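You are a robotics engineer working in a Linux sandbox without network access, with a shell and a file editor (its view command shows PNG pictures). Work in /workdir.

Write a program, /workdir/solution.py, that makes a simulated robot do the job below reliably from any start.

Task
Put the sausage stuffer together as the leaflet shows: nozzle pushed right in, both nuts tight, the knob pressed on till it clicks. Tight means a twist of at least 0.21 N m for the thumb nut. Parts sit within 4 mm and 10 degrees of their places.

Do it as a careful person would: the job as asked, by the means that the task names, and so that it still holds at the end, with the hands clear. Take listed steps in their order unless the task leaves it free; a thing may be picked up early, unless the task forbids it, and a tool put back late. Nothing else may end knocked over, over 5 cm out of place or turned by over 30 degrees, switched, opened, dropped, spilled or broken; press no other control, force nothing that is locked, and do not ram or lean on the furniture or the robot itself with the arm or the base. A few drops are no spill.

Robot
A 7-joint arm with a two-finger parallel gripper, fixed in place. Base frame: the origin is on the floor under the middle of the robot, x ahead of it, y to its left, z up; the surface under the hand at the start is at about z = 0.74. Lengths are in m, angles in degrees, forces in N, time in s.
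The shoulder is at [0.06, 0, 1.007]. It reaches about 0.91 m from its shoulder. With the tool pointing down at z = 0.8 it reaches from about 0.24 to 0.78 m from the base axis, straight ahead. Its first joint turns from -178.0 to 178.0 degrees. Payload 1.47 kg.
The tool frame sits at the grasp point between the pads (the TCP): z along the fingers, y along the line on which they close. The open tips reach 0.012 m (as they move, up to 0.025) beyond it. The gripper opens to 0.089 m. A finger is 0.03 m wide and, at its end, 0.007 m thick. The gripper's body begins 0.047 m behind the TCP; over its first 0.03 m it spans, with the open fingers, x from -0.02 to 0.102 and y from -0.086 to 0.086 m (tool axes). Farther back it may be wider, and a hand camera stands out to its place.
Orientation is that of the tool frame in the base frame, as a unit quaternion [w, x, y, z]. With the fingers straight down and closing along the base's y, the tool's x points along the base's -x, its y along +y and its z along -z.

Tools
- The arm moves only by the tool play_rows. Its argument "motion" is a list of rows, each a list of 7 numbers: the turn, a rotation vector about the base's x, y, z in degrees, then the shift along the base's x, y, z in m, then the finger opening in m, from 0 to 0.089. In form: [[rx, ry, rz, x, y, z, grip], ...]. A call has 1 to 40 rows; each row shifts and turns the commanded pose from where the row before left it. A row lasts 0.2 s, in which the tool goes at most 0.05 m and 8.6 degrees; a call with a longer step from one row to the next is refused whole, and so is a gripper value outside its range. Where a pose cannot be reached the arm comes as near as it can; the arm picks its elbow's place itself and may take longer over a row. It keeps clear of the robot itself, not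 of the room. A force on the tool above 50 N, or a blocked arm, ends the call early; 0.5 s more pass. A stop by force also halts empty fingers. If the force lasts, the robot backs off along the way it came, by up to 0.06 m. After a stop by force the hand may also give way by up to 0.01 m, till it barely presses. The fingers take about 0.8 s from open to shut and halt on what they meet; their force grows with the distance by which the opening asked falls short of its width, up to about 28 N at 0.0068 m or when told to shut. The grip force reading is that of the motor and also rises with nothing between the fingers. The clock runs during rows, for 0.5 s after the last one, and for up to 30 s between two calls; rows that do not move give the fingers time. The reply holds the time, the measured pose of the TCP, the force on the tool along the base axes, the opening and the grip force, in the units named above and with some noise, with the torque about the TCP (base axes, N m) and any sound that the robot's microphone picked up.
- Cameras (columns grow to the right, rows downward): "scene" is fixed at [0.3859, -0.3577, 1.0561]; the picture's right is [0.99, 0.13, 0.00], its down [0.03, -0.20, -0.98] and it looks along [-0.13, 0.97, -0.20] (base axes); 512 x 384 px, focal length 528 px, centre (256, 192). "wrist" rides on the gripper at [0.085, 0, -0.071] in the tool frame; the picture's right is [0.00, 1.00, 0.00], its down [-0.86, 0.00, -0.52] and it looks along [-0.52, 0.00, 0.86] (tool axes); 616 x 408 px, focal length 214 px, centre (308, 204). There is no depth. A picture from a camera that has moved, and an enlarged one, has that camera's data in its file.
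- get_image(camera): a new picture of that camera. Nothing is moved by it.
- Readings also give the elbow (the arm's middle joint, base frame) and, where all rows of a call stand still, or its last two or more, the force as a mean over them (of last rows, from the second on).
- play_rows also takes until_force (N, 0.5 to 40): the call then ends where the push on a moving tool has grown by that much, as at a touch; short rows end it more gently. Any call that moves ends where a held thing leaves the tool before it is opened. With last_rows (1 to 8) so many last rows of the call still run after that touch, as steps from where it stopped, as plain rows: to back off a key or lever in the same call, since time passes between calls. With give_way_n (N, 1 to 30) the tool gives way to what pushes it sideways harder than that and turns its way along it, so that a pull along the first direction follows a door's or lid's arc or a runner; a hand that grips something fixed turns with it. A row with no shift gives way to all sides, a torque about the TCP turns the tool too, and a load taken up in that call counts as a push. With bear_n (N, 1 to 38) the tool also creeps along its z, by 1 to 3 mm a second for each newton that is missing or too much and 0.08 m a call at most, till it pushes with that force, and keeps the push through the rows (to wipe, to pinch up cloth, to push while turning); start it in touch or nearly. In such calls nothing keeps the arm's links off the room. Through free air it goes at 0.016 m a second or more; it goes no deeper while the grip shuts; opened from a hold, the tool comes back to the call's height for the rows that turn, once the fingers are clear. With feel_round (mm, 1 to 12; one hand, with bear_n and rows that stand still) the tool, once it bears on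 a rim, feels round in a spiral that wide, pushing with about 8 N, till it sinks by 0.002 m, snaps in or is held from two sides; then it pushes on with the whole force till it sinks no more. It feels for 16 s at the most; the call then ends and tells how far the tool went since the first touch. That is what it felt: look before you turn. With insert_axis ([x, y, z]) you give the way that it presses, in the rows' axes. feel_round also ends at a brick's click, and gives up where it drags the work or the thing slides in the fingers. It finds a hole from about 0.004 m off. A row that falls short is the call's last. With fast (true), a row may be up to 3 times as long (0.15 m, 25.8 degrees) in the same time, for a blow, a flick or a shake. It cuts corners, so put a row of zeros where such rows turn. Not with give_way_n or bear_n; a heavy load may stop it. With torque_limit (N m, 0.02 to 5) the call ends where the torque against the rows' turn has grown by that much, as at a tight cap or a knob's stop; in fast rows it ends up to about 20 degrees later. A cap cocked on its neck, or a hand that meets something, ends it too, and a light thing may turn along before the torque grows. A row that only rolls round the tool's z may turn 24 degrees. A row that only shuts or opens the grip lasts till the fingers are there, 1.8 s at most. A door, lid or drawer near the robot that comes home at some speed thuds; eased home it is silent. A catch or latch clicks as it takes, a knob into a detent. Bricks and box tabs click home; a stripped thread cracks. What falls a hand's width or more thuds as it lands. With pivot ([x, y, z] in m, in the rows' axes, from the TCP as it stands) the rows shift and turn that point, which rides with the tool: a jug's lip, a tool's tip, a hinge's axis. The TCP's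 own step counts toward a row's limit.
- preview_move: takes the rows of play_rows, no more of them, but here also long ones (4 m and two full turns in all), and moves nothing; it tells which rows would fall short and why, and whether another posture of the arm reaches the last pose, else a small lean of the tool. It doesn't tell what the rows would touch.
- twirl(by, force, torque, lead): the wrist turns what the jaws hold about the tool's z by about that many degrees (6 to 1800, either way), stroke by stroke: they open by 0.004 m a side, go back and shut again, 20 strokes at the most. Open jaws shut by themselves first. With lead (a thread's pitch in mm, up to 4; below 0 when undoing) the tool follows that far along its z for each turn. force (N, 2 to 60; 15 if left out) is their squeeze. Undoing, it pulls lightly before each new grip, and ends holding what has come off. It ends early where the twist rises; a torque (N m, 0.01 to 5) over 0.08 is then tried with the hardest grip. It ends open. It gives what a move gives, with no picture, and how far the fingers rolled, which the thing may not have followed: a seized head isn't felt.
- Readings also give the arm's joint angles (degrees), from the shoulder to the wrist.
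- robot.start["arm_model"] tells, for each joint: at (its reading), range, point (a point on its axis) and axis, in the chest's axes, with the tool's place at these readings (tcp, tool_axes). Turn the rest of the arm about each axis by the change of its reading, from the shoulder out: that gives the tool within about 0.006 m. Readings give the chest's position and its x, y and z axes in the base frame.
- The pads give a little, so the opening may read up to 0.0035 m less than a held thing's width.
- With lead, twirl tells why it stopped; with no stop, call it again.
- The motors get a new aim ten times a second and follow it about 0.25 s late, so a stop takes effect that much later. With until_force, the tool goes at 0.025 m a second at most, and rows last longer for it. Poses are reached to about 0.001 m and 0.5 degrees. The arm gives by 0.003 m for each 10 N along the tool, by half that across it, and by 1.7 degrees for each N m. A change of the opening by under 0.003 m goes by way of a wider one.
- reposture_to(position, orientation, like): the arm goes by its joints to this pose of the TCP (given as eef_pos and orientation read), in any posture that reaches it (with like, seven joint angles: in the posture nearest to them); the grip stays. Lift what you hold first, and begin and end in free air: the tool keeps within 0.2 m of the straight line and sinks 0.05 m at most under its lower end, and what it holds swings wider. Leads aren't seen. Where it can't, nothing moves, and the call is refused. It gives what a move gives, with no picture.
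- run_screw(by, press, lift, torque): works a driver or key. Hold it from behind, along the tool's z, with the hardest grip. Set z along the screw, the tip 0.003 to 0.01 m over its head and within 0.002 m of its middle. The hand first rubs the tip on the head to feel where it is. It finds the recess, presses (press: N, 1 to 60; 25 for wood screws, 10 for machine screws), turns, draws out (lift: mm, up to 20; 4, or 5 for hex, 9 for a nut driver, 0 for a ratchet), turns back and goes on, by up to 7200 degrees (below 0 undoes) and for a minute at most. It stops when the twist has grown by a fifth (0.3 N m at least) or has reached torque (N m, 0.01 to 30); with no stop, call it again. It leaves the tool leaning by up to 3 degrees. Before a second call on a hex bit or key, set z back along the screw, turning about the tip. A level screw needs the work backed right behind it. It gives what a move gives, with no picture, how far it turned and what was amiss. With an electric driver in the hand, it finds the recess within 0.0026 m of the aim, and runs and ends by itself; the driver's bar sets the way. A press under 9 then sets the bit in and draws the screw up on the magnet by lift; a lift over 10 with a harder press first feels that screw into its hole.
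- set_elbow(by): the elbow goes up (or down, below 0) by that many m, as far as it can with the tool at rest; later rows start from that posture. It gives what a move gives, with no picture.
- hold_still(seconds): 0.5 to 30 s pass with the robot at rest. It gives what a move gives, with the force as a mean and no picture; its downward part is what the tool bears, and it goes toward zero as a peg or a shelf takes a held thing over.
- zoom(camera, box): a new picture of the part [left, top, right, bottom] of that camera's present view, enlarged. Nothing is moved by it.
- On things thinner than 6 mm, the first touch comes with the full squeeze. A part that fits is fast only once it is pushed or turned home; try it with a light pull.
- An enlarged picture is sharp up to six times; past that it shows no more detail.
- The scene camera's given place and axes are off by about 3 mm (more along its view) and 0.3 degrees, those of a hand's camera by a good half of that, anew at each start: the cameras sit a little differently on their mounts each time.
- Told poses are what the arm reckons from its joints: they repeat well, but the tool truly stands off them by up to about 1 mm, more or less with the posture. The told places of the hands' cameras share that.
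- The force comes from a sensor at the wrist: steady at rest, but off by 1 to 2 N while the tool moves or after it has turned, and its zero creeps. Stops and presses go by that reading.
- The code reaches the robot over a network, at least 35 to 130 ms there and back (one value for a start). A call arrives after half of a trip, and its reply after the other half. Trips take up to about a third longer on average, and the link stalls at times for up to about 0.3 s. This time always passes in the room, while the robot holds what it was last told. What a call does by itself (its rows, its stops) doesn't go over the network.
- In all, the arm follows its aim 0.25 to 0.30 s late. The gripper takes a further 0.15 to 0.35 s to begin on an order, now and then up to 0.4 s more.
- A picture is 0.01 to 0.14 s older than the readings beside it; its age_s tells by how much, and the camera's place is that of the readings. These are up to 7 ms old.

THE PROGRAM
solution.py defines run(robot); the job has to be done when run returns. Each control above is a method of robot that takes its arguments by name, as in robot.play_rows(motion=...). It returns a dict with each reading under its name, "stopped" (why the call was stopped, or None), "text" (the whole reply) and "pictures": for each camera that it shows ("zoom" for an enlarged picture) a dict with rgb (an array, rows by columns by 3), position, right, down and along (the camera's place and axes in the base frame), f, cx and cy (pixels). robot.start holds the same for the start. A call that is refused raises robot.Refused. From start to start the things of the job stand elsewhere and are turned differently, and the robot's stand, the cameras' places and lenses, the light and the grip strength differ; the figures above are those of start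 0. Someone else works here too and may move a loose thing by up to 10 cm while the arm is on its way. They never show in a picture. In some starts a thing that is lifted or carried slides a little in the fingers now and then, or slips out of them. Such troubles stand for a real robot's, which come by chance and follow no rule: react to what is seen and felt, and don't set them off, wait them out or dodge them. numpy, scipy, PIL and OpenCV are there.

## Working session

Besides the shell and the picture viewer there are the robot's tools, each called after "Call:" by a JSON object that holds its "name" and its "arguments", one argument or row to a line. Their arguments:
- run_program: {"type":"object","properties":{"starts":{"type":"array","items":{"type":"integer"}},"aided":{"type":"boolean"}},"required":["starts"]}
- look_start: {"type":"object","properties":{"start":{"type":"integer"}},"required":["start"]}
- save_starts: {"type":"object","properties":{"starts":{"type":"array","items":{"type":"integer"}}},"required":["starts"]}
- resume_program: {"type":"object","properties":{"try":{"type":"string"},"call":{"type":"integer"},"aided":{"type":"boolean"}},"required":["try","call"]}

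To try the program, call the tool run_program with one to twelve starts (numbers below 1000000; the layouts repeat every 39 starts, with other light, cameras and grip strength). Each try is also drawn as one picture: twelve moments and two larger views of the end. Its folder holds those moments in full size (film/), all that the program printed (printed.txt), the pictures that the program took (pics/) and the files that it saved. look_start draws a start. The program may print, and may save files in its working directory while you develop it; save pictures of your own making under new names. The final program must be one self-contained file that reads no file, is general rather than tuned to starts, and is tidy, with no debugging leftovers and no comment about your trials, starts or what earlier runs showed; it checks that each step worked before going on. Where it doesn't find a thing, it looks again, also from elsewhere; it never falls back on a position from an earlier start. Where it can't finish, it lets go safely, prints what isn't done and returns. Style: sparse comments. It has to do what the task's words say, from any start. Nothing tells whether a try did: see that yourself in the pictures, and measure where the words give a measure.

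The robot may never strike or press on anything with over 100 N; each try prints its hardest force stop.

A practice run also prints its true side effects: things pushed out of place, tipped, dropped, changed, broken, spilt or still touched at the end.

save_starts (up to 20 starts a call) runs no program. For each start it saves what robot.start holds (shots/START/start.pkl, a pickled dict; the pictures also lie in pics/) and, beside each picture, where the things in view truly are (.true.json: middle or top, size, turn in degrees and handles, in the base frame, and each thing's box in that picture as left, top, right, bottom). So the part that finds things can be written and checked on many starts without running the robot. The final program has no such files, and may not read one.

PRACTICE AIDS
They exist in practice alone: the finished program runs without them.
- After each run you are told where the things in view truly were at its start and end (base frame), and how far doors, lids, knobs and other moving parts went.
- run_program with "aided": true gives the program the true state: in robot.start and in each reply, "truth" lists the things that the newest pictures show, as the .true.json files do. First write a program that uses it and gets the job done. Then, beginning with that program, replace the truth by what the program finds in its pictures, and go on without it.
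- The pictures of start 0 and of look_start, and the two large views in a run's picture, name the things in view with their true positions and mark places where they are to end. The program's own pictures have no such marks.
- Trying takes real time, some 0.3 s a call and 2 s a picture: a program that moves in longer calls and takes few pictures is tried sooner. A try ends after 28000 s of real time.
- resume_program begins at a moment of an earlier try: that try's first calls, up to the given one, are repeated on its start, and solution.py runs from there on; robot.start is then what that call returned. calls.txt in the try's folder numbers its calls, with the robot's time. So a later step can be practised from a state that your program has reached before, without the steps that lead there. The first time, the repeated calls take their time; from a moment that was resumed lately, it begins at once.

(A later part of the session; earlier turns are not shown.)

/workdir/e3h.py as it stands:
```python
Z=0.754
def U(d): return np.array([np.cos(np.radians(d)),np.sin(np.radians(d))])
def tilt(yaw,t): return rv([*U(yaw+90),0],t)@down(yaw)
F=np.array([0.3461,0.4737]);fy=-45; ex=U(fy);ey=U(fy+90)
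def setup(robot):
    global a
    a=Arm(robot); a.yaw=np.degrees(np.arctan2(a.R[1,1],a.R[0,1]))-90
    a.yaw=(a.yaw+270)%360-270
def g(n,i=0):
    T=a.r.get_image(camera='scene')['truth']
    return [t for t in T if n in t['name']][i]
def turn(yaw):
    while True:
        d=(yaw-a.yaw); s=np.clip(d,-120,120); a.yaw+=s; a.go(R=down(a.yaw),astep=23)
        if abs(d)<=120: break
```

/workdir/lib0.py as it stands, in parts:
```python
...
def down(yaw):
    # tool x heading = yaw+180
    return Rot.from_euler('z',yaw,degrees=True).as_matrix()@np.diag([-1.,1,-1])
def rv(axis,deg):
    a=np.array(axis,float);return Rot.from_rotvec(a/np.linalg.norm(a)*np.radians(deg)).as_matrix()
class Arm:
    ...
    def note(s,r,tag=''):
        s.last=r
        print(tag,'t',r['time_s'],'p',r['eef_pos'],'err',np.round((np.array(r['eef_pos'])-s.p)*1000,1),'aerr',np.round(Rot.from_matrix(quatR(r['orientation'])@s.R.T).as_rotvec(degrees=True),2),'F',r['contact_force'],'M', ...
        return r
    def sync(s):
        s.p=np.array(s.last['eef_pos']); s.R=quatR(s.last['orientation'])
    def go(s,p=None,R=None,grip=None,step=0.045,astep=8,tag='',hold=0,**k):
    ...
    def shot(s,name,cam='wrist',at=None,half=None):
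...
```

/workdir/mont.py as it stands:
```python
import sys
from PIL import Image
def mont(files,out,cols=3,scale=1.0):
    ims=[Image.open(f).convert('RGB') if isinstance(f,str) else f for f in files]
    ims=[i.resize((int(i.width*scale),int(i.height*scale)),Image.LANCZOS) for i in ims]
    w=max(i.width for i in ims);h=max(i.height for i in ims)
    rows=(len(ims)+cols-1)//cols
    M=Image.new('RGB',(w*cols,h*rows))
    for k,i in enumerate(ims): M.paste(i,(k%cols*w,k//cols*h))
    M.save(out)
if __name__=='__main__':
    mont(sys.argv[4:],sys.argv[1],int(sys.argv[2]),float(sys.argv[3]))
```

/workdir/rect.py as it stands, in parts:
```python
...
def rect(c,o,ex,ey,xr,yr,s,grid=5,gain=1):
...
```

```bash
cd /workdir; d=$(ls -d runs/* | tail -1); cat $d/printed.txt | sed 's/ q \[[^]]*\]/ /; s/aerr \[[^]]*\]//; s/.size.: \[[^]]*\]//g' | cut -c1-250| tail -42; cd $d; python3 ../../mont.py ../../tmp/m.png 3 0.9 p0.png p1.png p2.png p2s.png p3.png p3s.png
```

```text
push t 69.3 p [0.2809, 0.4083, 0.802] err [-0.6 -0.6  0.9]  F [-1.9, -1.7, -1.3] M [-0.04, 0.04, 0.04] g 0.0188 28.3  None []
push t 70.5 p [0.2806, 0.4086, 0.8016] err [-1.6 -1.   0.5]  F [-4.4, -3.9, -0.1] M [0.0, -0.01, 0.07] g 0.0188 27.8  None []
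push t 71.8 p [0.2807, 0.4086, 0.8016] err [-2.2 -1.7  0.5]  F [-4.3, -3.9, -0.3] M [-0.01, -0.01, 0.06] g 0.0188 28.0  None []
push t 73.0 p [0.2807, 0.4085, 0.8009] err [-2.9 -2.5 -0.2]  F [-6.0, -5.1, 0.2] M [-0.02, -0.01, 0.08] g 0.0188 28.5  None []
push t 74.3 p [0.2807, 0.4087, 0.801] err [-3.6 -3.  -0.1]  F [-7.3, -6.9, 0.4] M [-0.05, 0.06, 0.1] g 0.0188 27.9  None []
push t 75.5 p [0.2809, 0.4086, 0.8009] err [-4.1 -3.8 -0.2]  F [-8.8, -8.0, 1.0] M [-0.07, 0.06, 0.11] g 0.0188 27.8  None []
{'name': 'stuffer nozzle', 'centre': [0.293, 0.421, 0.787], , 'yaw': -45.0, 'tilt': 90, 'foot_top_z': [0.774, 0.801]} {'name': 'stuffer barrel', 'centre': [0.339, 0.466, 0.823], , 'yaw': -45.0, 'tilt': 0, 'foot_top_z': [0.768, 0.878]} 33.248317480087
pull t 77.0 p [0.2809, 0.4087, 0.8008] err [-3.1 -2.7 -0.3]  F [-7.3, -7.0, 0.2] M [-0.07, 0.08, 0.09] g 0.0188 28.2  None []
pull t 78.3 p [0.281, 0.4086, 0.8011] err [-1.9 -1.7  0. ]  F [-3.5, -3.8, -0.9] M [-0.07, 0.12, 0.09] g 0.0188 27.5  None []
pull t 79.5 p [0.281, 0.4086, 0.8014] err [-0.9 -0.7  0.3]  F [-2.1, -1.5, -1.1] M [-0.08, 0.05, 0.03] g 0.0188 27.9  None []
pull t 80.8 p [0.2802, 0.4083, 0.8011] err [-0.6  0.1  0. ]  F [0.8, 0.6, -1.4] M [-0.05, 0.06, 0.02] g 0.0188 27.7  None []
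pull t 82.0 p [0.2798, 0.4067, 0.8019] err [ 0.1 -0.4  0.8]  F [0.3, 0.3, -1.4] M [-0.06, 0.04, 0.0] g 0.0188 28.1  None []
{'name': 'stuffer nozzle', 'centre': [0.292, 0.419, 0.788], , 'yaw': -45.0, 'tilt': 90, 'foot_top_z': [0.774, 0.802]} {'name': 'stuffer barrel', 'centre': [0.338, 0.465, 0.823], , 'yaw': -45.0, 'tilt': 1, 'foot_top_z': [0.768, 0.879]} 53.641373395919
relax t 83.5 p [0.2801, 0.4081, 0.801] err [-0.7 -0.1 -0.1]  F [-0.5, 0.0, -1.1] M [-0.03, -0.02, -0.01] g 0.0188 28.0  None []
 t 84.8 p [0.2804, 0.4078, 0.8021] err [-0.4 -0.4  1. ]  F [-0.1, 0.2, -0.5] M [0.0, -0.05, -0.01] g 0.0403 0.1  None []
 t 86.1 p [0.2601, 0.3878, 0.843] err [-0.5 -0.2  0.9]  F [-0.4, 0.2, -0.6] M [0.02, -0.07, -0.01] g 0.0403 0.0  None []
 t 90.1 p [0.2603, 0.3881, 1.0003] err [-0.3  0.1  0.3]  F [0.3, 0.2, -0.3] M [0.0, 0.01, 0.02] g 0.0403 0.1  None []
 t 91.9 p [0.2605, 0.3874, 1.0017] err [-0.1 -0.6  1.7]  F [-0.1, 1.0, -0.4] M [-0.15, -0.01, 0.0] g 0.0403 0.1  None []
{'name': 'stuffer nozzle', 'centre': [0.293, 0.419, 0.784], , 'yaw': -43.0, 'tilt': 94, 'foot_top_z': [0.766, 0.803]} {'name': 'stuffer barrel', 'centre': [0.338, 0.466, 0.823], , 'yaw': -45.0, 'tilt': 0, 'foot_top_z': [0.768, 0.878]} 68.554480791091
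 t 94.1 p [0.2593, 0.3881, 1.0013] err [-1.3  0.1  1.3]  F [0.0, 0.7, -0.6] M [-0.11, 0.01, 0.0] g 0.0403 0.0  None []
 t 95.8 p [0.4065, 0.3062, 0.9758] err [-37.5  19.2   5.8]  F [-0.2, 0.6, -0.5] M [-0.08, -0.02, -0.01] g 0.0403 0.2  None ['out of reach, approached as far as the arm can: row 5 (row 5: joint 6, 7 at its end (1 is at the shoulder); short by 0.042 m 
 t 97.6 p [0.4432, 0.2876, 0.897] err [-0.8  0.6  8. ]  F [0.4, 0.7, 3.3] M [-0.11, 0.03, 0.0] g 0.0451 1.0  stopped in row 3: the force on the tool passed its limit at 50 N (the readings are from after the stop); the commanded pose is now the measur
close t 103.3 p [0.4428, 0.2875, 0.8979] err [-0.4 -0.1  0.9]  F [-0.1, 0.7, 4.8] M [-0.09, 0.19, -0.01] g 0.0344 14.2  None ['stops so far: 1, the hardest at 50 N']
 t 104.8 p [0.4417, 0.2867, 0.906] err [  -2.3   -0.3 -144. ]  F [-0.3, 0.4, -0.3] M [-0.06, -0.02, 0.01] g 0.0305 12.8  stopped in row 2: the held thing left the tool; the commanded pose is now the measured one ['out of reach, approached as far as t
 t 107.0 p [0.4426, 0.2869, 0.9073] err [-58.4 -11.1 -62.7]  F [-0.3, 0.5, -0.6] M [-0.08, -0.02, 0.0] g 0.0403 0.1  None ['out of reach, approached as far as the arm can: row 1 (row 1: joint 6, 7 at its end (1 is at the shoulder); short by 0.042 m a
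 t 108.2 p [0.4446, 0.2872, 0.9062] err [-56.4 -10.8  17.2]  F [0.2, 0.5, -0.3] M [-0.06, 0.05, -0.01] g 0.0403 0.0  None ['out of reach, approached as far as the arm can: row 1 (row 1: joint 6, 7 at its end (1 is at the shoulder); short by 0.03 m an
close t 109.6 p [0.4446, 0.2871, 0.9062] err [ 0.  -0.1  0. ]  F [0.2, 0.5, -0.3] M [-0.07, 0.05, -0.01] g 0.0 20.8  None ['stops so far: 1, the hardest at 50 N']
 t 110.7 p [0.4446, 0.2872, 0.9103] err [ -56.4  -10.8 -139.7]  F [0.0, 0.5, -0.3] M [-0.07, 0.02, -0.01] g 0.0 21.0  None ['out of reach, approached as far as the arm can: row 1 (row 1: joint 6, 7 at its end (1 is at the shoulder); short by 0.035 m 
 t 112.1 p [0.4066, 0.3567, 0.9625] err [  60.5 -117.   -87.5]  F [0.5, 0.5, -0.3] M [-0.07, 0.08, -0.01] g 0.0 21.3  None ['out of reach, approached as far as the arm can: row 3 (row 3: joint 6, 7 at its end (1 is at the shoulder); short by 0.032 m 
 t 113.2 p [0.3952, 0.3758, 0.9713] err [ 49.1 -97.9 -47.7]  F [0.0, 0.4, -0.2] M [-0.07, 0.0, 0.0] g 0.0 20.6  None ['out of reach, approached as far as the arm can: row 1 (row 1: joint 6, 7 at its end (1 is at the shoulder); short by 0.012 m and 0.
{'name': 'stuffer piston', 'centre': [0.501, 0.298, 0.837], , 'yaw': 109.0, 'tilt': 0, 'foot_top_z': [0.754, 0.921]} 123.35959339141846
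insert t 116.0 p [0.3955, 0.3751, 0.9403] err [ 0.3 -0.7 -1. ]  F [0.2, 0.2, 0.7] M [-0.03, 0.02, 0.01] g 0.0 20.9  None ['stops so far: 1, the hardest at 50 N']
insert t 121.5 p [0.3478, 0.4737, 0.8999] err [ 1.7  0.  -1.1]  F [0.2, 0.3, -0.1] M [-0.02, 0.03, 0.02] g 0.0 21.6  None ['stops so far: 1, the hardest at 50 N']
{'name': 'stuffer piston', 'centre': [0.501, 0.298, 0.837], , 'yaw': 109.0, 'tilt': 0, 'foot_top_z': [0.754, 0.921]} 133.6109013557434
```

View /workdir/tmp/m.png

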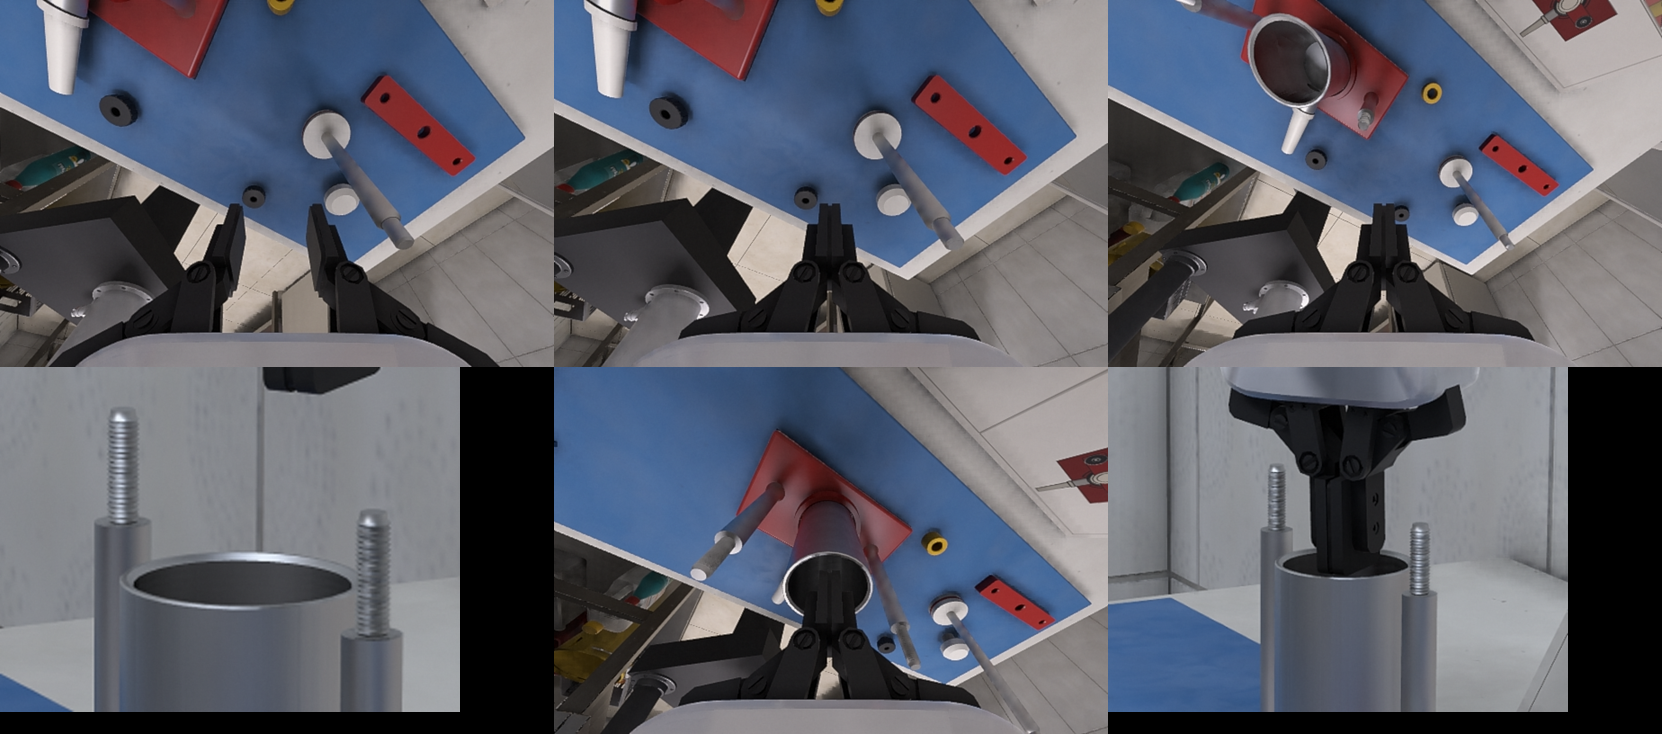

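```bash
cd /workdir; cat > e4.py <<'E'
def run(robot):
    t0=time.time()
    setup(robot); a.grip=0
    for f in (20,30):
        r=a.go(a.p+[*(ey*0.016),0],tag='push',step=0.001,until_force=f)
        print(g('nozzle'),g('barrel'),time.time()-t0)
        a.shot(f'n{f}','scene',[*(F-ey*0.055),Z+0.034],0.04)
        r=a.go(a.p-[*(ey*0.004),0],tag='pull',step=0.001,hold=2)
        print(g('nozzle'),g('barrel'),time.time()-t0)
        a.shot(f'n{f}b','scene',[*(F-ey*0.055),Z+0.034],0.04)
E
cat lib0.py e3h.py e4.py > solution.py
cat > pr.sh <<'E'
d=$(ls -d /workdir/runs/* | tail -1); cat $d/printed.txt | sed 's/ q \[[^]]*\]/ /; s/aerr \[[^]]*\]//; s/.size.: \[[^]]*\]//g' | cut -c1-${2:-250}| tail -${1:-40}
E
```

```text
(no output)
```

Call:
{"name": "resume_program", "arguments": {
  "try": "009_start13",
  "call": 58,
  "aided": true
}}

```text
start 13: the program ran to its end; ended at 81 s after 19 calls; force stops 0; side effects: stuffer nozzle is still touched; picture: runs/011_start13/film.png
truly, at the start (base frame, m): stuffer barrel middle [0.275, 0.608, 0.809], turned -20.0 degrees; stuffer nozzle middle [0.124, 0.634, 0.771], turned -45.0 degrees; stuffer piston middle [0.444, 0.287, 0.837], turned 57.0 degrees; stuffer crossbar middle [0.609, 0.282, 0.76], turned -43.0 degrees; stop ring middle [0.471, 0.421, 0.763], turned -91.0 degrees; thumb nut middle [0.291, 0.361, 0.763], turned -84.0 degrees; thumb nut middle [0.403, 0.231, 0.763], turned 66.0 degrees; palm knob middle [0.515, 0.214, 0.771], turned -33.0 degrees
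truly, at the end (base frame, m): stuffer barrel middle [0.342, 0.47, 0.823], turned -45.0 degrees; stuffer nozzle middle [0.297, 0.424, 0.787], turned -45.0 degrees; stuffer piston middle [0.444, 0.287, 0.837], turned 57.0 degrees; stuffer crossbar middle [0.609, 0.282, 0.76], turned -43.0 degrees; stop ring middle [0.471, 0.421, 0.763], turned -91.0 degrees; thumb nut middle [0.291, 0.361, 0.763], turned -84.0 degrees; thumb nut middle [0.403, 0.231, 0.763], turned 66.0 degrees; palm knob middle [0.515, 0.214, 0.771], turned -33.0 degrees; long blue board middle [0.325, 0.453, 0.756], turned -45.0 degrees; stuffer frame middle [0.35, 0.478, 0.83], turned -45.0 degrees; sausage stuffer leaflet middle [0.577, 0.599, 0.873], turned -45.0 degrees; long green board middle [0.496, 0.624, 0.536], turned -45.0 degrees
push t 70.8 p [0.2814, 0.409, 0.8009] err [-10.7 -10.5  -0.2] aerr [-0.29 -0.04  0.19] F [0.3, 0.7, -1.2] M [-0.1, 0.04, -0.04] g 0.0188 27.6 q [125.8, 26.3, -66.7, 152.2, -32.9, -19.9, 57.9] stopped in row 11: the force on the tool changed by as much as was asked; the commanded pose now lies on the row's line, as far along as the tool got []
{'name': 'stuffer nozzle', 'centre': [0.294, 0.421, 0.787], 'size': [0.026, 0.026, 0.088], 'yaw': -45.0, 'tilt': 90, 'foot_top_z': [0.774, 0.801]} {'name': 'stuffer barrel', 'centre': [0.339, 0.466, 0.823], 'size': [0.058, 0.08, 0.11], 'yaw': -45.0, 'tilt': 0, 'foot_top_z': [0.768, 0.878]} 17.752948760986328
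pull t 73.2 p [0.2788, 0.406, 0.801] err [ 0.2 -0.2  0.1] aerr [ 0.39 -0.19 -0.18] F [0.4, 0.0, -1.1] M [-0.06, 0.03, -0.03] g 0.0188 27.7 q [127.6, 26.9, -68.0, 153.3, -31.9, -21.1, 57.8] None []
{'name': 'stuffer nozzle', 'centre': [0.291, 0.418, 0.788], 'size': [0.026, 0.026, 0.088], 'yaw': -45.0, 'tilt': 90, 'foot_top_z': [0.774, 0.802]} {'name': 'stuffer barrel', 'centre': [0.338, 0.466, 0.823], 'size': [0.058, 0.08, 0.11], 'yaw': -45.0, 'tilt': 0, 'foot_top_z': [0.768, 0.879]} 28.289041757583618
push t 77.7 p [0.2852, 0.4123, 0.8002] err [-4.7 -5.2 -0.7] aerr [-0.25  0.13  0.2 ] F [-11.2, -11.9, 2.3] M [-0.1, 0.12, 0.05] g 0.0188 28.1 q [123.2, 26.0, -64.6, 151.1, -33.4, -19.5, 57.6] None []
{'name': 'stuffer nozzle', 'centre': [0.297, 0.424, 0.787], 'size': [0.026, 0.026, 0.088], 'yaw': -45.0, 'tilt': 90, 'foot_top_z': [0.773, 0.801]} {'name': 'stuffer barrel', 'centre': [0.342, 0.47, 0.823], 'size': [0.058, 0.08, 0.11], 'yaw': -45.0, 'tilt': 0, 'foot_top_z': [0.768, 0.878]} 47.65837478637695
pull t 80.1 p [0.285, 0.4125, 0.8005] err [-2.1 -2.2 -0.4] aerr [ 0.07 -0.09 -0.11] F [-5.2, -6.2, -0.1] M [-0.13, 0.1, -0.03] g 0.0188 27.8 q [123.8, 26.4, -65.0, 151.3, -32.8, -19.9, 57.7] None []
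{'name': 'stuffer nozzle', 'centre': [0.297, 0.424, 0.787], 'size': [0.026, 0.026, 0.088], 'yaw': -45.0, 'tilt': 90, 'foot_top_z': [0.773, 0.801]} {'name': 'stuffer barrel', 'centre': [0.342, 0.47, 0.823], 'size': [0.058, 0.08, 0.11], 'yaw': -45.0, 'tilt': 0, 'foot_top_z': [0.768, 0.878]} 57.770291328430176
```

```bash
cd /workdir; sh pr.sh; cd $(ls -d runs/* | tail -1); python3 ../../mont.py ../../tmp/m.png 4 0.8 n*.png
```

```text
push t 70.8 p [0.2814, 0.409, 0.8009] err [-10.7 -10.5  -0.2]  F [0.3, 0.7, -1.2] M [-0.1, 0.04, -0.04] g 0.0188 27.6  stopped in row 11: the force on the tool changed by as much as was asked; the commanded pose now lies on the row's line, as far alo
{'name': 'stuffer nozzle', 'centre': [0.294, 0.421, 0.787], , 'yaw': -45.0, 'tilt': 90, 'foot_top_z': [0.774, 0.801]} {'name': 'stuffer barrel', 'centre': [0.339, 0.466, 0.823], , 'yaw': -45.0, 'tilt': 0, 'foot_top_z': [0.768, 0.878]} 17.752948760986
pull t 73.2 p [0.2788, 0.406, 0.801] err [ 0.2 -0.2  0.1]  F [0.4, 0.0, -1.1] M [-0.06, 0.03, -0.03] g 0.0188 27.7  None []
{'name': 'stuffer nozzle', 'centre': [0.291, 0.418, 0.788], , 'yaw': -45.0, 'tilt': 90, 'foot_top_z': [0.774, 0.802]} {'name': 'stuffer barrel', 'centre': [0.338, 0.466, 0.823], , 'yaw': -45.0, 'tilt': 0, 'foot_top_z': [0.768, 0.879]} 28.289041757583
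push t 77.7 p [0.2852, 0.4123, 0.8002] err [-4.7 -5.2 -0.7]  F [-11.2, -11.9, 2.3] M [-0.1, 0.12, 0.05] g 0.0188 28.1  None []
{'name': 'stuffer nozzle', 'centre': [0.297, 0.424, 0.787], , 'yaw': -45.0, 'tilt': 90, 'foot_top_z': [0.773, 0.801]} {'name': 'stuffer barrel', 'centre': [0.342, 0.47, 0.823], , 'yaw': -45.0, 'tilt': 0, 'foot_top_z': [0.768, 0.878]} 47.6583747863769
pull t 80.1 p [0.285, 0.4125, 0.8005] err [-2.1 -2.2 -0.4]  F [-5.2, -6.2, -0.1] M [-0.13, 0.1, -0.03] g 0.0188 27.8  None []
{'name': 'stuffer nozzle', 'centre': [0.297, 0.424, 0.787], , 'yaw': -45.0, 'tilt': 90, 'foot_top_z': [0.773, 0.801]} {'name': 'stuffer barrel', 'centre': [0.342, 0.47, 0.823], , 'yaw': -45.0, 'tilt': 0, 'foot_top_z': [0.768, 0.878]} 57.7702913284301
```

View /workdir/tmp/m.png

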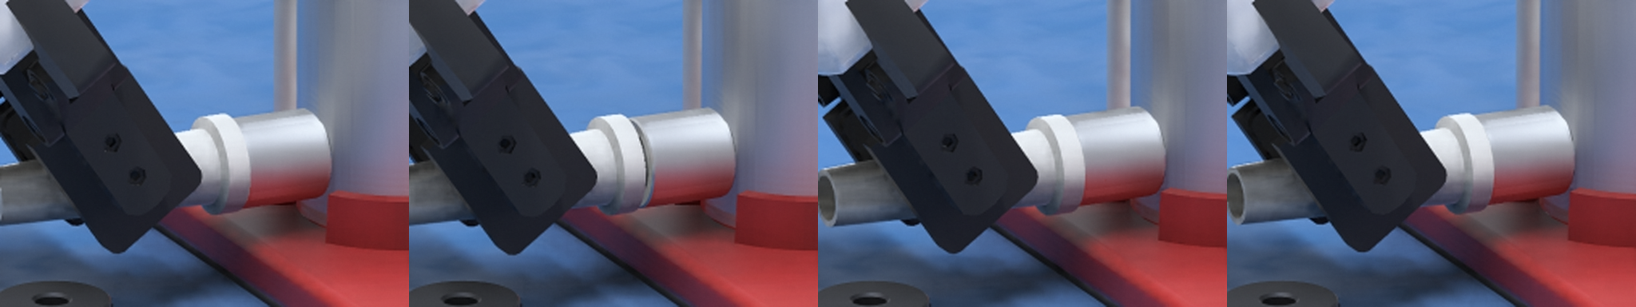

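```bash
cd /workdir
cat > e4.py <<'E'
def show(): 
    T=a.r.get_image(camera='scene')['truth']
    print([(t['name'],t['centre'],t['yaw'],t['tilt'],t['foot_top_z']) for t in T if t['name'][-6:] in('nozzle','barrel',' frame')])
def run(robot):
    setup(robot); a.grip=0
    a.go(a.p+[0,0,0.0008],hold=1)
    r=a.go(a.p+[*(ey*0.0065),0],tag='push',step=0.002,hold=5)
    show()
    a.go(grip=0.03,tag='open'); a.note(robot.hold_still(seconds=1.5)); show()
    a.shot('n0','scene',[*(F-ey*0.055),Z+0.034],0.04)
    a.sync(); a.go(grip=0,tag='close'); show()
    r=a.go(a.p-[*(ey*0.004),0],tag='pull',step=0.001,hold=2); show()
    a.shot('n1','scene',[*(F-ey*0.055),Z+0.034],0.04)
E
cat lib0.py e3h.py e4.py > solution.py
```

```text
(no output)
```

Call:
{"name": "resume_program", "arguments": {
  "try": "009_start13",
  "call": 58,
  "aided": true
}}

```text
start 13: the program ran to its end; ended at 80 s after 15 calls; force stops 0; side effects: stuffer nozzle is still touched; picture: runs/012_start13/film.png
truly, at the start (base frame, m): stuffer barrel middle [0.275, 0.608, 0.809], turned -20.0 degrees; stuffer nozzle middle [0.124, 0.634, 0.771], turned -45.0 degrees; stuffer piston middle [0.444, 0.287, 0.837], turned 57.0 degrees; stuffer crossbar middle [0.609, 0.282, 0.76], turned -43.0 degrees; stop ring middle [0.471, 0.421, 0.763], turned -91.0 degrees; thumb nut middle [0.291, 0.361, 0.763], turned -84.0 degrees; thumb nut middle [0.403, 0.231, 0.763], turned 66.0 degrees; palm knob middle [0.515, 0.214, 0.771], turned -33.0 degrees
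truly, at the end (base frame, m): stuffer barrel middle [0.339, 0.466, 0.823], turned -45.0 degrees; stuffer nozzle middle [0.293, 0.42, 0.785], turned -44.0 degrees; stuffer piston middle [0.444, 0.287, 0.837], turned 57.0 degrees; stuffer crossbar middle [0.609, 0.282, 0.76], turned -43.0 degrees; stop ring middle [0.471, 0.421, 0.763], turned -91.0 degrees; thumb nut middle [0.291, 0.361, 0.763], turned -84.0 degrees; thumb nut middle [0.403, 0.231, 0.763], turned 66.0 degrees; palm knob middle [0.515, 0.214, 0.771], turned -33.0 degrees; long blue board middle [0.325, 0.453, 0.756], turned -45.0 degrees; stuffer frame middle [0.347, 0.474, 0.83], turned -45.0 degrees; sausage stuffer leaflet middle [0.577, 0.599, 0.873], turned -45.0 degrees; long green board middle [0.496, 0.624, 0.536], turned -45.0 degrees
 t 69.0 p [0.2806, 0.4084, 0.8018] err [-0.2  0.2 -0.1] aerr [0. 0. 0.] F [0.0, 0.1, -1.3] M [-0.05, 0.03, 0.0] g 0.0188 28.1 q [126.5, 26.4, -67.3, 152.5, -32.8, -20.4, 58.3] None []
push t 71.5 p [0.2807, 0.4087, 0.8012] err [-4.7 -4.1 -0.7] aerr [-0.43  0.29  0.19] F [-8.5, -8.4, 0.8] M [-0.06, 0.07, 0.09] g 0.0188 27.5 q [125.4, 25.8, -66.4, 152.1, -33.4, -19.6, 58.1] None []
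[('stuffer barrel', [0.338, 0.466, 0.823], -45.0, 0, [0.768, 0.878]), ('stuffer nozzle', [0.293, 0.421, 0.787], -45.0, 90, [0.774, 0.801]), ('stuffer frame', [0.347, 0.474, 0.83], -45.0, 0, [0.754, 0.907])]
open t 73.5 p [0.2809, 0.4086, 0.8012] err [-4.5 -4.2 -0.7] aerr [-0.4   0.31  0.09] F [0.2, 0.6, -0.6] M [-0.04, -0.03, -0.03] g 0.0305 0.0 q [125.5, 25.7, -66.5, 152.2, -33.3, -19.6, 58.0] None []
 t 75.6 p [0.2808, 0.4085, 0.8011] err [-4.6 -4.3 -0.8] aerr [-0.4   0.31  0.09] F [0.2, 0.4, -0.4] M [-0.02, -0.01, -0.01] g 0.0305 0.0 q [125.5, 25.7, -66.5, 152.2, -33.3, -19.6, 58.0] None []
[('stuffer barrel', [0.338, 0.466, 0.823], -45.0, 0, [0.768, 0.878]), ('stuffer nozzle', [0.293, 0.42, 0.784], -43.0, 94, [0.766, 0.803]), ('stuffer frame', [0.347, 0.474, 0.83], -45.0, 0, [0.754, 0.907])]
close t 77.4 p [0.2808, 0.4085, 0.8011] err [0. 0. 0.] aerr [0. 0. 0.] F [0.1, 0.3, -0.5] M [0.02, -0.01, 0.01] g 0.0185 27.4 q [125.4, 25.7, -66.5, 152.2, -33.3, -19.6, 58.0] None []
[('stuffer barrel', [0.338, 0.466, 0.823], -45.0, 0, [0.768, 0.878]), ('stuffer nozzle', [0.293, 0.42, 0.784], -44.0, 94, [0.766, 0.803]), ('stuffer frame', [0.347, 0.474, 0.83], -45.0, 0, [0.754, 0.907])]
pull t 79.4 p [0.2814, 0.4083, 0.8014] err [3.4 2.6 0.3] aerr [-0.22 -0.21  0.13] F [-2.1, -2.7, -0.4] M [-0.09, 0.09, 0.02] g 0.0185 27.5 q [125.7, 25.9, -66.7, 152.2, -33.2, -19.4, 57.8] None []
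[('stuffer barrel', [0.339, 0.466, 0.823], -45.0, 0, [0.768, 0.878]), ('stuffer nozzle', [0.293, 0.42, 0.785], -44.0, 94, [0.766, 0.803]), ('stuffer frame', [0.347, 0.474, 0.83], -45.0, 0, [0.754, 0.907])]
```

```bash
cd /workdir; ps aux --sort=-%cpu | head -5 | cut -c1-150
```

```text
USER       PID %CPU %MEM    VSZ   RSS TTY      STAT START   TIME COMMAND
root         1  0.2  0.3  66068 13348 ?        S<Ll 20:04   0:16 /process_api --firecracker-init --addr 0.0.0.0:2024 --max-ws-buffer-size 32768 --bloc
root      1927  0.1  0.0      0     0 ?        I    22:16   0:00 [kdamond.0]
root      1518  0.0  0.0      0     0 ?        I    21:47   0:00 [kworker/1:0-virtio_vsock]
```

```bash
cd /workdir; cat > e4.py <<'E'
def show(): 
    T=a.r.get_image(camera='scene')['truth']
    print([(t['name'][8:],t['centre'],t['yaw'],t['tilt'],t['foot_top_z']) for t in T if t['name'][-6:] in('nozzle','barrel',' frame')])
def run(robot):
    setup(robot); a.grip=0
    p0=a.p.copy(); E=np.array([*ey,0]); X=np.array([*ex,0])
    for dx,dz in ((0,.002),(0.0015,0.001),(-0.0015,0.001)):
        q=p0+X*dx+[0,0,dz]
        a.go(q+E*0.007,tag='push',step=0.003,hold=3)
        a.go(q-E*0.005,tag='pull',step=0.004,hold=2); show()
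    a.go(p0-E*0.002+[0,0,.0005])
    a.go(tag='bear',hold=14,bear_n=15,insert_axis=[float(v) for v in E],feel_round=2); show()
    a.sync(); a.go(p0-E*0.005,tag='pull',step=0.004,hold=2); show()
    a.go(p0+E*0.014,tag='push',step=0.004,hold=5); show()
    a.go(a.p-E*0.014,tag='pull',step=0.004,hold=2); show()
E
cat lib0.py e3h.py e4.py > solution.py
```

```text
(no output)
```

Call:
{"name": "resume_program", "arguments": {
  "try": "009_start13",
  "call": 58,
  "aided": true
}}

```text
start 13: the program ran to its end; ended at 105 s after 21 calls; force stops 0; side effects: stuffer nozzle is still touched; picture: runs/013_start13/film.png
truly, at the start (base frame, m): stuffer barrel middle [0.275, 0.608, 0.809], turned -20.0 degrees; stuffer nozzle middle [0.124, 0.634, 0.771], turned -45.0 degrees; stuffer piston middle [0.444, 0.287, 0.837], turned 57.0 degrees; stuffer crossbar middle [0.609, 0.282, 0.76], turned -43.0 degrees; stop ring middle [0.471, 0.421, 0.763], turned -91.0 degrees; thumb nut middle [0.291, 0.361, 0.763], turned -84.0 degrees; thumb nut middle [0.403, 0.231, 0.763], turned 66.0 degrees; palm knob middle [0.515, 0.214, 0.771], turned -33.0 degrees
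truly, at the end (base frame, m): stuffer barrel middle [0.346, 0.472, 0.823], turned -44.0 degrees; stuffer nozzle middle [0.296, 0.422, 0.788], turned -46.0 degrees; stuffer piston middle [0.444, 0.287, 0.837], turned 57.0 degrees; stuffer crossbar middle [0.609, 0.282, 0.76], turned -43.0 degrees; stop ring middle [0.471, 0.421, 0.763], turned -91.0 degrees; thumb nut middle [0.291, 0.361, 0.763], turned -84.0 degrees; thumb nut middle [0.403, 0.231, 0.763], turned 66.0 degrees; palm knob middle [0.515, 0.214, 0.771], turned -33.0 degrees; long blue board middle [0.325, 0.453, 0.756], turned -45.0 degrees; stuffer frame middle [0.354, 0.481, 0.83], turned -45.0 degrees; sausage stuffer leaflet middle [0.577, 0.599, 0.873], turned -45.0 degrees; long green board middle [0.496, 0.624, 0.536], turned -45.0 degrees
465, 0.823], -44.0, 1, [0.768, 0.879]), ('nozzle', [0.29, 0.416, 0.789], -45.0, 89, [0.774, 0.804]), ('frame', [0.347, 0.474, 0.83], -45.0, 0, [0.754, 0.907])]
push t 78.3 p [0.2808, 0.4089, 0.8012] err [-3.9 -5.3 -0.9] aerr [-0.44  0.21 -0.1 ] F [-8.8, -10.2, 2.0] M [-0.07, 0.02, -0.04] g 0.0188 28.1 q [125.5, 25.6, -66.2, 152.1, -32.5, -19.2, 57.5] None []
pull t 80.2 p [0.2765, 0.4057, 0.8026] err [ 0.3 -0.   0.5] aerr [0. 0. 0.] F [0.4, 0.4, -1.2] M [-0.05, 0.05, 0.01] g 0.0188 28.0 q [128.4, 26.0, -68.4, 153.6, -31.1, -20.3, 57.2] None []
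[('barrel', [0.338, 0.466, 0.823], -46.0, 1, [0.768, 0.879]), ('nozzle', [0.289, 0.418, 0.789], -45.0, 89, [0.774, 0.804]), ('frame', [0.347, 0.474, 0.83], -45.0, 0, [0.754, 0.907])]
 t 81.2 p [0.2797, 0.4066, 0.8026] err [ 0.3 -0.2  1. ] aerr [ 0.19 -0.08 -0.04] F [0.0, 0.3, -0.7] M [-0.04, 0.04, 0.01] g 0.0188 28.0 q [127.1, 26.1, -67.6, 153.1, -31.5, -20.5, 57.1] None []
bear t 98.5 p [0.2815, 0.4096, 0.8027] err [2.1 2.8 1.1] aerr [-1.27 -1.11  0.17] F [-6.1, -4.9, 1.2] M [-0.02, 0.04, 0.05] g 0.0185 28.0 q [127.4, 25.7, -66.2, 152.6, -26.9, -18.2, 52.6] None ['the tool went since the first touch: [0.0005, 0.0008, 0.0016]']
[('barrel', [0.34, 0.467, 0.824], -45.0, 1, [0.768, 0.88]), ('nozzle', [0.294, 0.421, 0.789], -45.0, 89, [0.773, 0.804]), ('frame', [0.347, 0.474, 0.83], -45.0, 0, [0.754, 0.907])]
pull t 100.1 p [0.2807, 0.4071, 0.8023] err [3.4 2.4 1.2] aerr [0.96 0.16 0.03] F [0.3, 0.5, -1.2] M [-0.03, 0.03, 0.0] g 0.0185 28.2 q [127.3, 25.9, -66.4, 153.6, -26.4, -20.0, 52.5] None []
[('barrel', [0.339, 0.465, 0.823], -44.0, 0, [0.768, 0.878]), ('nozzle', [0.293, 0.419, 0.788], -45.0, 89, [0.773, 0.803]), ('frame', [0.347, 0.474, 0.83], -45.0, 0, [0.754, 0.907])]
push t 102.9 p [0.2891, 0.4167, 0.8004] err [-1.6 -1.4 -0.7] aerr [0.54 0.78 0.09] F [-8.3, -7.8, 0.9] M [-0.08, 0.09, 0.06] g 0.0185 27.9 q [121.2, 25.3, -61.7, 150.6, -28.3, -18.5, 52.7] None []
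[('barrel', [0.346, 0.473, 0.823], -45.0, 0, [0.768, 0.878]), ('nozzle', [0.301, 0.428, 0.786], -45.0, 90, [0.772, 0.801]), ('frame', [0.354, 0.481, 0.83], -45.0, 0, [0.754, 0.907])]
pull t 104.9 p [0.2841, 0.4105, 0.802] err [3.3 2.3 0.9] aerr [ 1.07  0.64 -0.15] F [0.1, 0.7, -1.1] M [-0.08, 0.04, 0.02] g 0.0185 27.9 q [125.0, 25.6, -64.5, 152.6, -26.6, -19.6, 52.4] None []
[('barrel', [0.346, 0.472, 0.823], -44.0, 1, [0.768, 0.879]), ('nozzle', [0.296, 0.422, 0.788], -46.0, 90, [0.773, 0.803]), ('frame', [0.354, 0.481, 0.83], -45.0, 0, [0.754, 0.907])]
```

```bash
cd /workdir; sh pr.sh 8 400 | head -3; sh pr.sh 40 200 | head -8
```

```text
bear t 98.5 p [0.2815, 0.4096, 0.8027] err [2.1 2.8 1.1]  F [-6.1, -4.9, 1.2] M [-0.02, 0.04, 0.05] g 0.0185 28.0  None ['the tool went since the first touch: [0.0005, 0.0008, 0.0016]']
[('barrel', [0.34, 0.467, 0.824], -45.0, 1, [0.768, 0.88]), ('nozzle', [0.294, 0.421, 0.789], -45.0, 89, [0.773, 0.804]), ('frame', [0.347, 0.474, 0.83], -45.0, 0, [0.754, 0.907])]
pull t 100.1 p [0.2807, 0.4071, 0.8023] err [3.4 2.4 1.2]  F [0.3, 0.5, -1.2] M [-0.03, 0.03, 0.0] g 0.0185 28.2  None []
push t 69.8 p [0.2809, 0.4088, 0.8017] err [-4.8 -4.3 -1.4]  F [-9.9, -9.7, 0.9] M [-0.1, 0.08, 0.11] g 0.0188 27.9  None []
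pull t 71.7 p [0.2774, 0.4047, 0.8042] err [0.1 0.  1.1]  F [-0.2, 0.4, -1.2] M [-0.02, 0.01, 0.01] g 0.0188 27.6  None []
[('barrel', [0.339, 0.466, 0.824], -45.0, 2, [0.768, 0.88]), ('nozzle', [0.289, 0.417, 0.791], -45.0, 88, [0.776, 0.806]), ('frame', [0.347, 0.474, 0.83], -45.0, 0, [0.754, 0.907])]
push t 74.1 p [0.2818, 0.408, 0.8011] err [-5.  -4.1 -1. ]  F [-9.9, -8.0, 1.2] M [-0.08, 0.05, 0.06] g 0.0188 28.2  None []
pull t 75.9 p [0.2783, 0.404, 0.8023] err [-0.   0.4  0.2]  F [0.0, 0.1, -1.2] M [-0.01, 0.02, 0.04] g 0.0188 27.7  None []
[('barrel', [0.339, 0.465, 0.823], -44.0, 1, [0.768, 0.879]), ('nozzle', [0.29, 0.416, 0.789], -45.0, 89, [0.774, 0.804]), ('frame', [0.347, 0.474, 0.83], -45.0, 0, [0.754, 0.907])]
push t 78.3 p [0.2808, 0.4089, 0.8012] err [-3.9 -5.3 -0.9]  F [-8.8, -10.2, 2.0] M [-0.07, 0.02, -0.04] g 0.0188 28.1  None []
pull t 80.2 p [0.2765, 0.4057, 0.8026] err [ 0.3 -0.   0.5]  F [0.4, 0.4, -1.2] M [-0.05, 0.05, 0.01] g 0.0188 28.0  None []
```

```bash
cd /workdir; cat > e4.py <<'E'
def show(): 
    T=a.r.get_image(camera='scene')['truth']
    print([(t['name'][8:],t['centre'],t['yaw'],t['tilt'],t['foot_top_z']) for t in T if t['name'][-6:] in('nozzle','barrel',' frame')])
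def run(robot):
    setup(robot); a.grip=0
    p0=a.p.copy(); E=np.array([*ey,0]); X=np.array([*ex,0]); R0=a.R.copy()
    c=np.array([0.293,0.421,0.7877])
    a.go(p0+E*0.005,tag='push',step=0.003)
    for ang in (-20,20,0):
        Q=rv(E,ang); a.go(c+Q@(p0-c)+E*0.005,Q@R0,astep=5,tag='twist')
    a.go(p0-E*0.012,tag='pull',step=0.006,hold=1); show()
    a.go(p0+E*0.025,tag='shove',step=0.04); show()
    a.go(a.p-E*0.015,tag='pull',step=0.005,hold=1); show()
E
cat lib0.py e3h.py e4.py > solution.py
```

```text
(no output)
```

Call:
{"name": "resume_program", "arguments": {
  "try": "009_start13",
  "call": 58,
  "aided": true
}}

```text
start 13: the program ran to its end; ended at 78 s after 13 calls; force stops 0; side effects: stuffer nozzle is still touched; picture: runs/014_start13/film.png
truly, at the start (base frame, m): stuffer barrel middle [0.275, 0.608, 0.809], turned -20.0 degrees; stuffer nozzle middle [0.124, 0.634, 0.771], turned -45.0 degrees; stuffer piston middle [0.444, 0.287, 0.837], turned 57.0 degrees; stuffer crossbar middle [0.609, 0.282, 0.76], turned -43.0 degrees; stop ring middle [0.471, 0.421, 0.763], turned -91.0 degrees; thumb nut middle [0.291, 0.361, 0.763], turned -84.0 degrees; thumb nut middle [0.403, 0.231, 0.763], turned 66.0 degrees; palm knob middle [0.515, 0.214, 0.771], turned -33.0 degrees
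truly, at the end (base frame, m): stuffer barrel middle [0.35, 0.478, 0.823], turned -44.0 degrees; stuffer nozzle middle [0.298, 0.426, 0.789], turned -46.0 degrees; stuffer piston middle [0.444, 0.287, 0.837], turned 57.0 degrees; stuffer crossbar middle [0.609, 0.282, 0.76], turned -43.0 degrees; stop ring middle [0.471, 0.421, 0.763], turned -91.0 degrees; thumb nut middle [0.291, 0.361, 0.763], turned -84.0 degrees; thumb nut middle [0.403, 0.231, 0.763], turned 66.0 degrees; palm knob middle [0.515, 0.214, 0.771], turned -33.0 degrees; long blue board middle [0.325, 0.453, 0.756], turned -45.0 degrees; stuffer frame middle [0.359, 0.487, 0.83], turned -46.0 degrees; sausage stuffer leaflet middle [0.577, 0.599, 0.873], turned -45.0 degrees; long green board middle [0.496, 0.624, 0.536], turned -45.0 degrees
push t 69.0 p [0.2809, 0.4084, 0.801] err [-3.4 -3.3 -0.1] aerr [-0.16  0.29  0.14] F [-6.6, -6.5, 0.8] M [-0.08, 0.07, 0.09] g 0.0188 28.1 q [125.6, 26.1, -66.6, 152.3, -33.2, -20.1, 58.2] None []
twist t 70.5 p [0.2779, 0.4115, 0.8001] err [-3.2 -3.5 -0.3] aerr [-0.27  0.02  0.26] F [-8.0, -7.2, 0.3] M [-0.13, 0.09, 0.02] g 0.0188 27.5 q [143.1, 36.5, -73.1, 147.6, -29.0, -1.4, 58.0] None []
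twist t 72.8 p [0.2844, 0.4049, 0.7996] err [-3.2 -3.6 -0.5] aerr [-0.25 -0.09  0.04] F [-6.5, -6.5, 0.1] M [-0.08, 0.02, 0.06] g 0.0188 27.8 q [96.6, 27.2, -50.9, 151.3, -47.2, -42.5, 67.7] None []
twist t 74.2 p [0.2812, 0.4087, 0.8006] err [-3.1 -3.  -0.5] aerr [-0.32  0.11  0.06] F [-6.6, -6.7, 0.1] M [-0.08, 0.14, 0.07] g 0.0188 28.0 q [125.4, 26.0, -66.0, 152.4, -31.8, -19.9, 56.9] None []
pull t 75.7 p [0.2725, 0.3997, 0.8018] err [ 0.2 -0.   0.7] aerr [-0.   -0.28 -0.02] F [0.3, -0.1, -1.0] M [-0.01, 0.03, 0.03] g 0.0188 28.2 q [130.6, 26.2, -69.8, 155.1, -29.7, -21.0, 56.4] None []
[('barrel', [0.337, 0.465, 0.823], -45.0, 0, [0.768, 0.878]), ('nozzle', [0.285, 0.412, 0.788], -45.0, 88, [0.773, 0.803]), ('frame', [0.347, 0.474, 0.83], -45.0, 0, [0.754, 0.907])]
shove t 76.6 p [0.2955, 0.4239, 0.8005] err [-3.  -2.  -0.6] aerr [-0.45  0.05  0.13] F [-5.9, -5.9, 0.0] M [-0.07, 0.06, -0.03] g 0.0188 28.1 q [117.9, 26.0, -60.1, 148.2, -33.3, -18.2, 56.8] None []
[('barrel', [0.352, 0.479, 0.823], -46.0, 1, [0.768, 0.879]), ('nozzle', [0.306, 0.434, 0.788], -46.0, 89, [0.772, 0.803]), ('frame', [0.359, 0.487, 0.83], -46.0, 0, [0.754, 0.907])]
pull t 78.2 p [0.2883, 0.4154, 0.8013] err [0.4 0.1 0.2] aerr [-0.05 -0.17 -0.  ] F [0.2, 0.5, -1.3] M [-0.03, -0.01, 0.0] g 0.0188 27.8 q [122.7, 26.4, -63.8, 150.8, -31.2, -19.9, 56.3] None []
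[('barrel', [0.35, 0.478, 0.823], -44.0, 0, [0.768, 0.879]), ('nozzle', [0.298, 0.426, 0.789], -46.0, 89, [0.773, 0.805]), ('frame', [0.359, 0.487, 0.83], -46.0, 0, [0.754, 0.907])]
```

```bash
cd /workdir
cat > e4.py <<'E'
def show(*n): 
    T=a.r.get_image(camera='scene')['truth']
    print([(t['name'][-8:],t['centre'],t['yaw'],t['tilt'],t['foot_top_z']) for t in T if any(k in t['name'] for k in n)])
def quat(R):
    x,y,z,w=Rot.from_matrix(R).as_quat(); return [w,x,y,z]
def pick(n,h,op,yaw,i=0,top=1.05):
    for k in range(3):
        P=np.array(g(n,i)['centre'][:2])
        a.go([*P,max(0.97,a.p[2])],grip=op); turn(yaw); a.go([*P,Z+h+0.04],hold=1); a.shot(n+f'{i}_pre')
        a.go([*P,Z+h],step=0.02); a.go(grip=0.0,tag='close'); a.shot(n+f'{i}_held',at=a.p-[0,0,.02],half=.06)
        if not a.go([*P,top])['stopped']: break
def put(n,xy,z0,z1,f=6):
    a.go([*xy,a.p[2]]); a.go([*xy,z0],hold=2); a.shot(n+'_hov'); a.shot(n+'_hovs','scene',[*xy,z0-0.03],0.05)
    a.go([*xy,z1],step=0.004,until_force=f,tag='insert '+n)
def run(robot):
    t0=time.time()
    setup(robot); a.grip=0
    E=np.array([*ey,0]); F=np.array([0.3464,0.4740])
    a.go(a.p+E*0.003,step=0.002); a.go(a.p-E*0.002); a.go(grip=0.04); a.go(a.p-a.R[:,2]*0.05); a.go([*a.p[:2],1.03])
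    a.note(robot.reposture_to(position=[0.3,0.36,1.06],orientation=quat(down(-100)),like=[56,-15,0,115,0,80,-24]),'repost'); a.sync(); a.R=down(-100); a.yaw=-100
    a.go(hold=1); a.sync(); a.go(R=down(-100))
    show('nozzle','barrel','frame')
    pick('piston',0.145,0.04,-100,top=1.06)
    put('piston',F,Z+0.124+0.145+0.008,Z+0.145+0.012); show('piston','barrel')
    a.go(grip=0.04); a.go(a.p+[0,0,.07]); show('piston','barrel'); a.shot('piston_done'); print(time.time()-t0)
    pick('crossbar',0.026,0.06,-43,top=1.0); a.go([*F,1.0]); turn(-45)
    put('bar',F,Z+0.184+0.026+0.008,Z+0.026+0.122); show('piston','crossbar')
    a.go(grip=0.05); a.go(a.p+[0,0,.07]); show('piston','crossbar'); a.shot('bar_done'); print(time.time()-t0)
    P=F-ex*0.064
    pick('nut',0.028,0.05,-100,top=1.0); turn(-130)
    put('nut',P,Z+0.153+0.028+0.008,Z+0.028+0.139,4); show('nut')
    for k in range(5):
        r=a.note(robot.twirl(by=1800,force=15,torque=0.25,lead=1.25),'twirl'); show('nut'); print(time.time()-t0)
        a.shot(f'nut_t{k}','scene',[*P,Z+0.15],0.03)
        if k>=2 and 'twist' in r['text']: break
E
cat lib0.py e3h.py e4.py > solution.py
```

```text
(no output)
```

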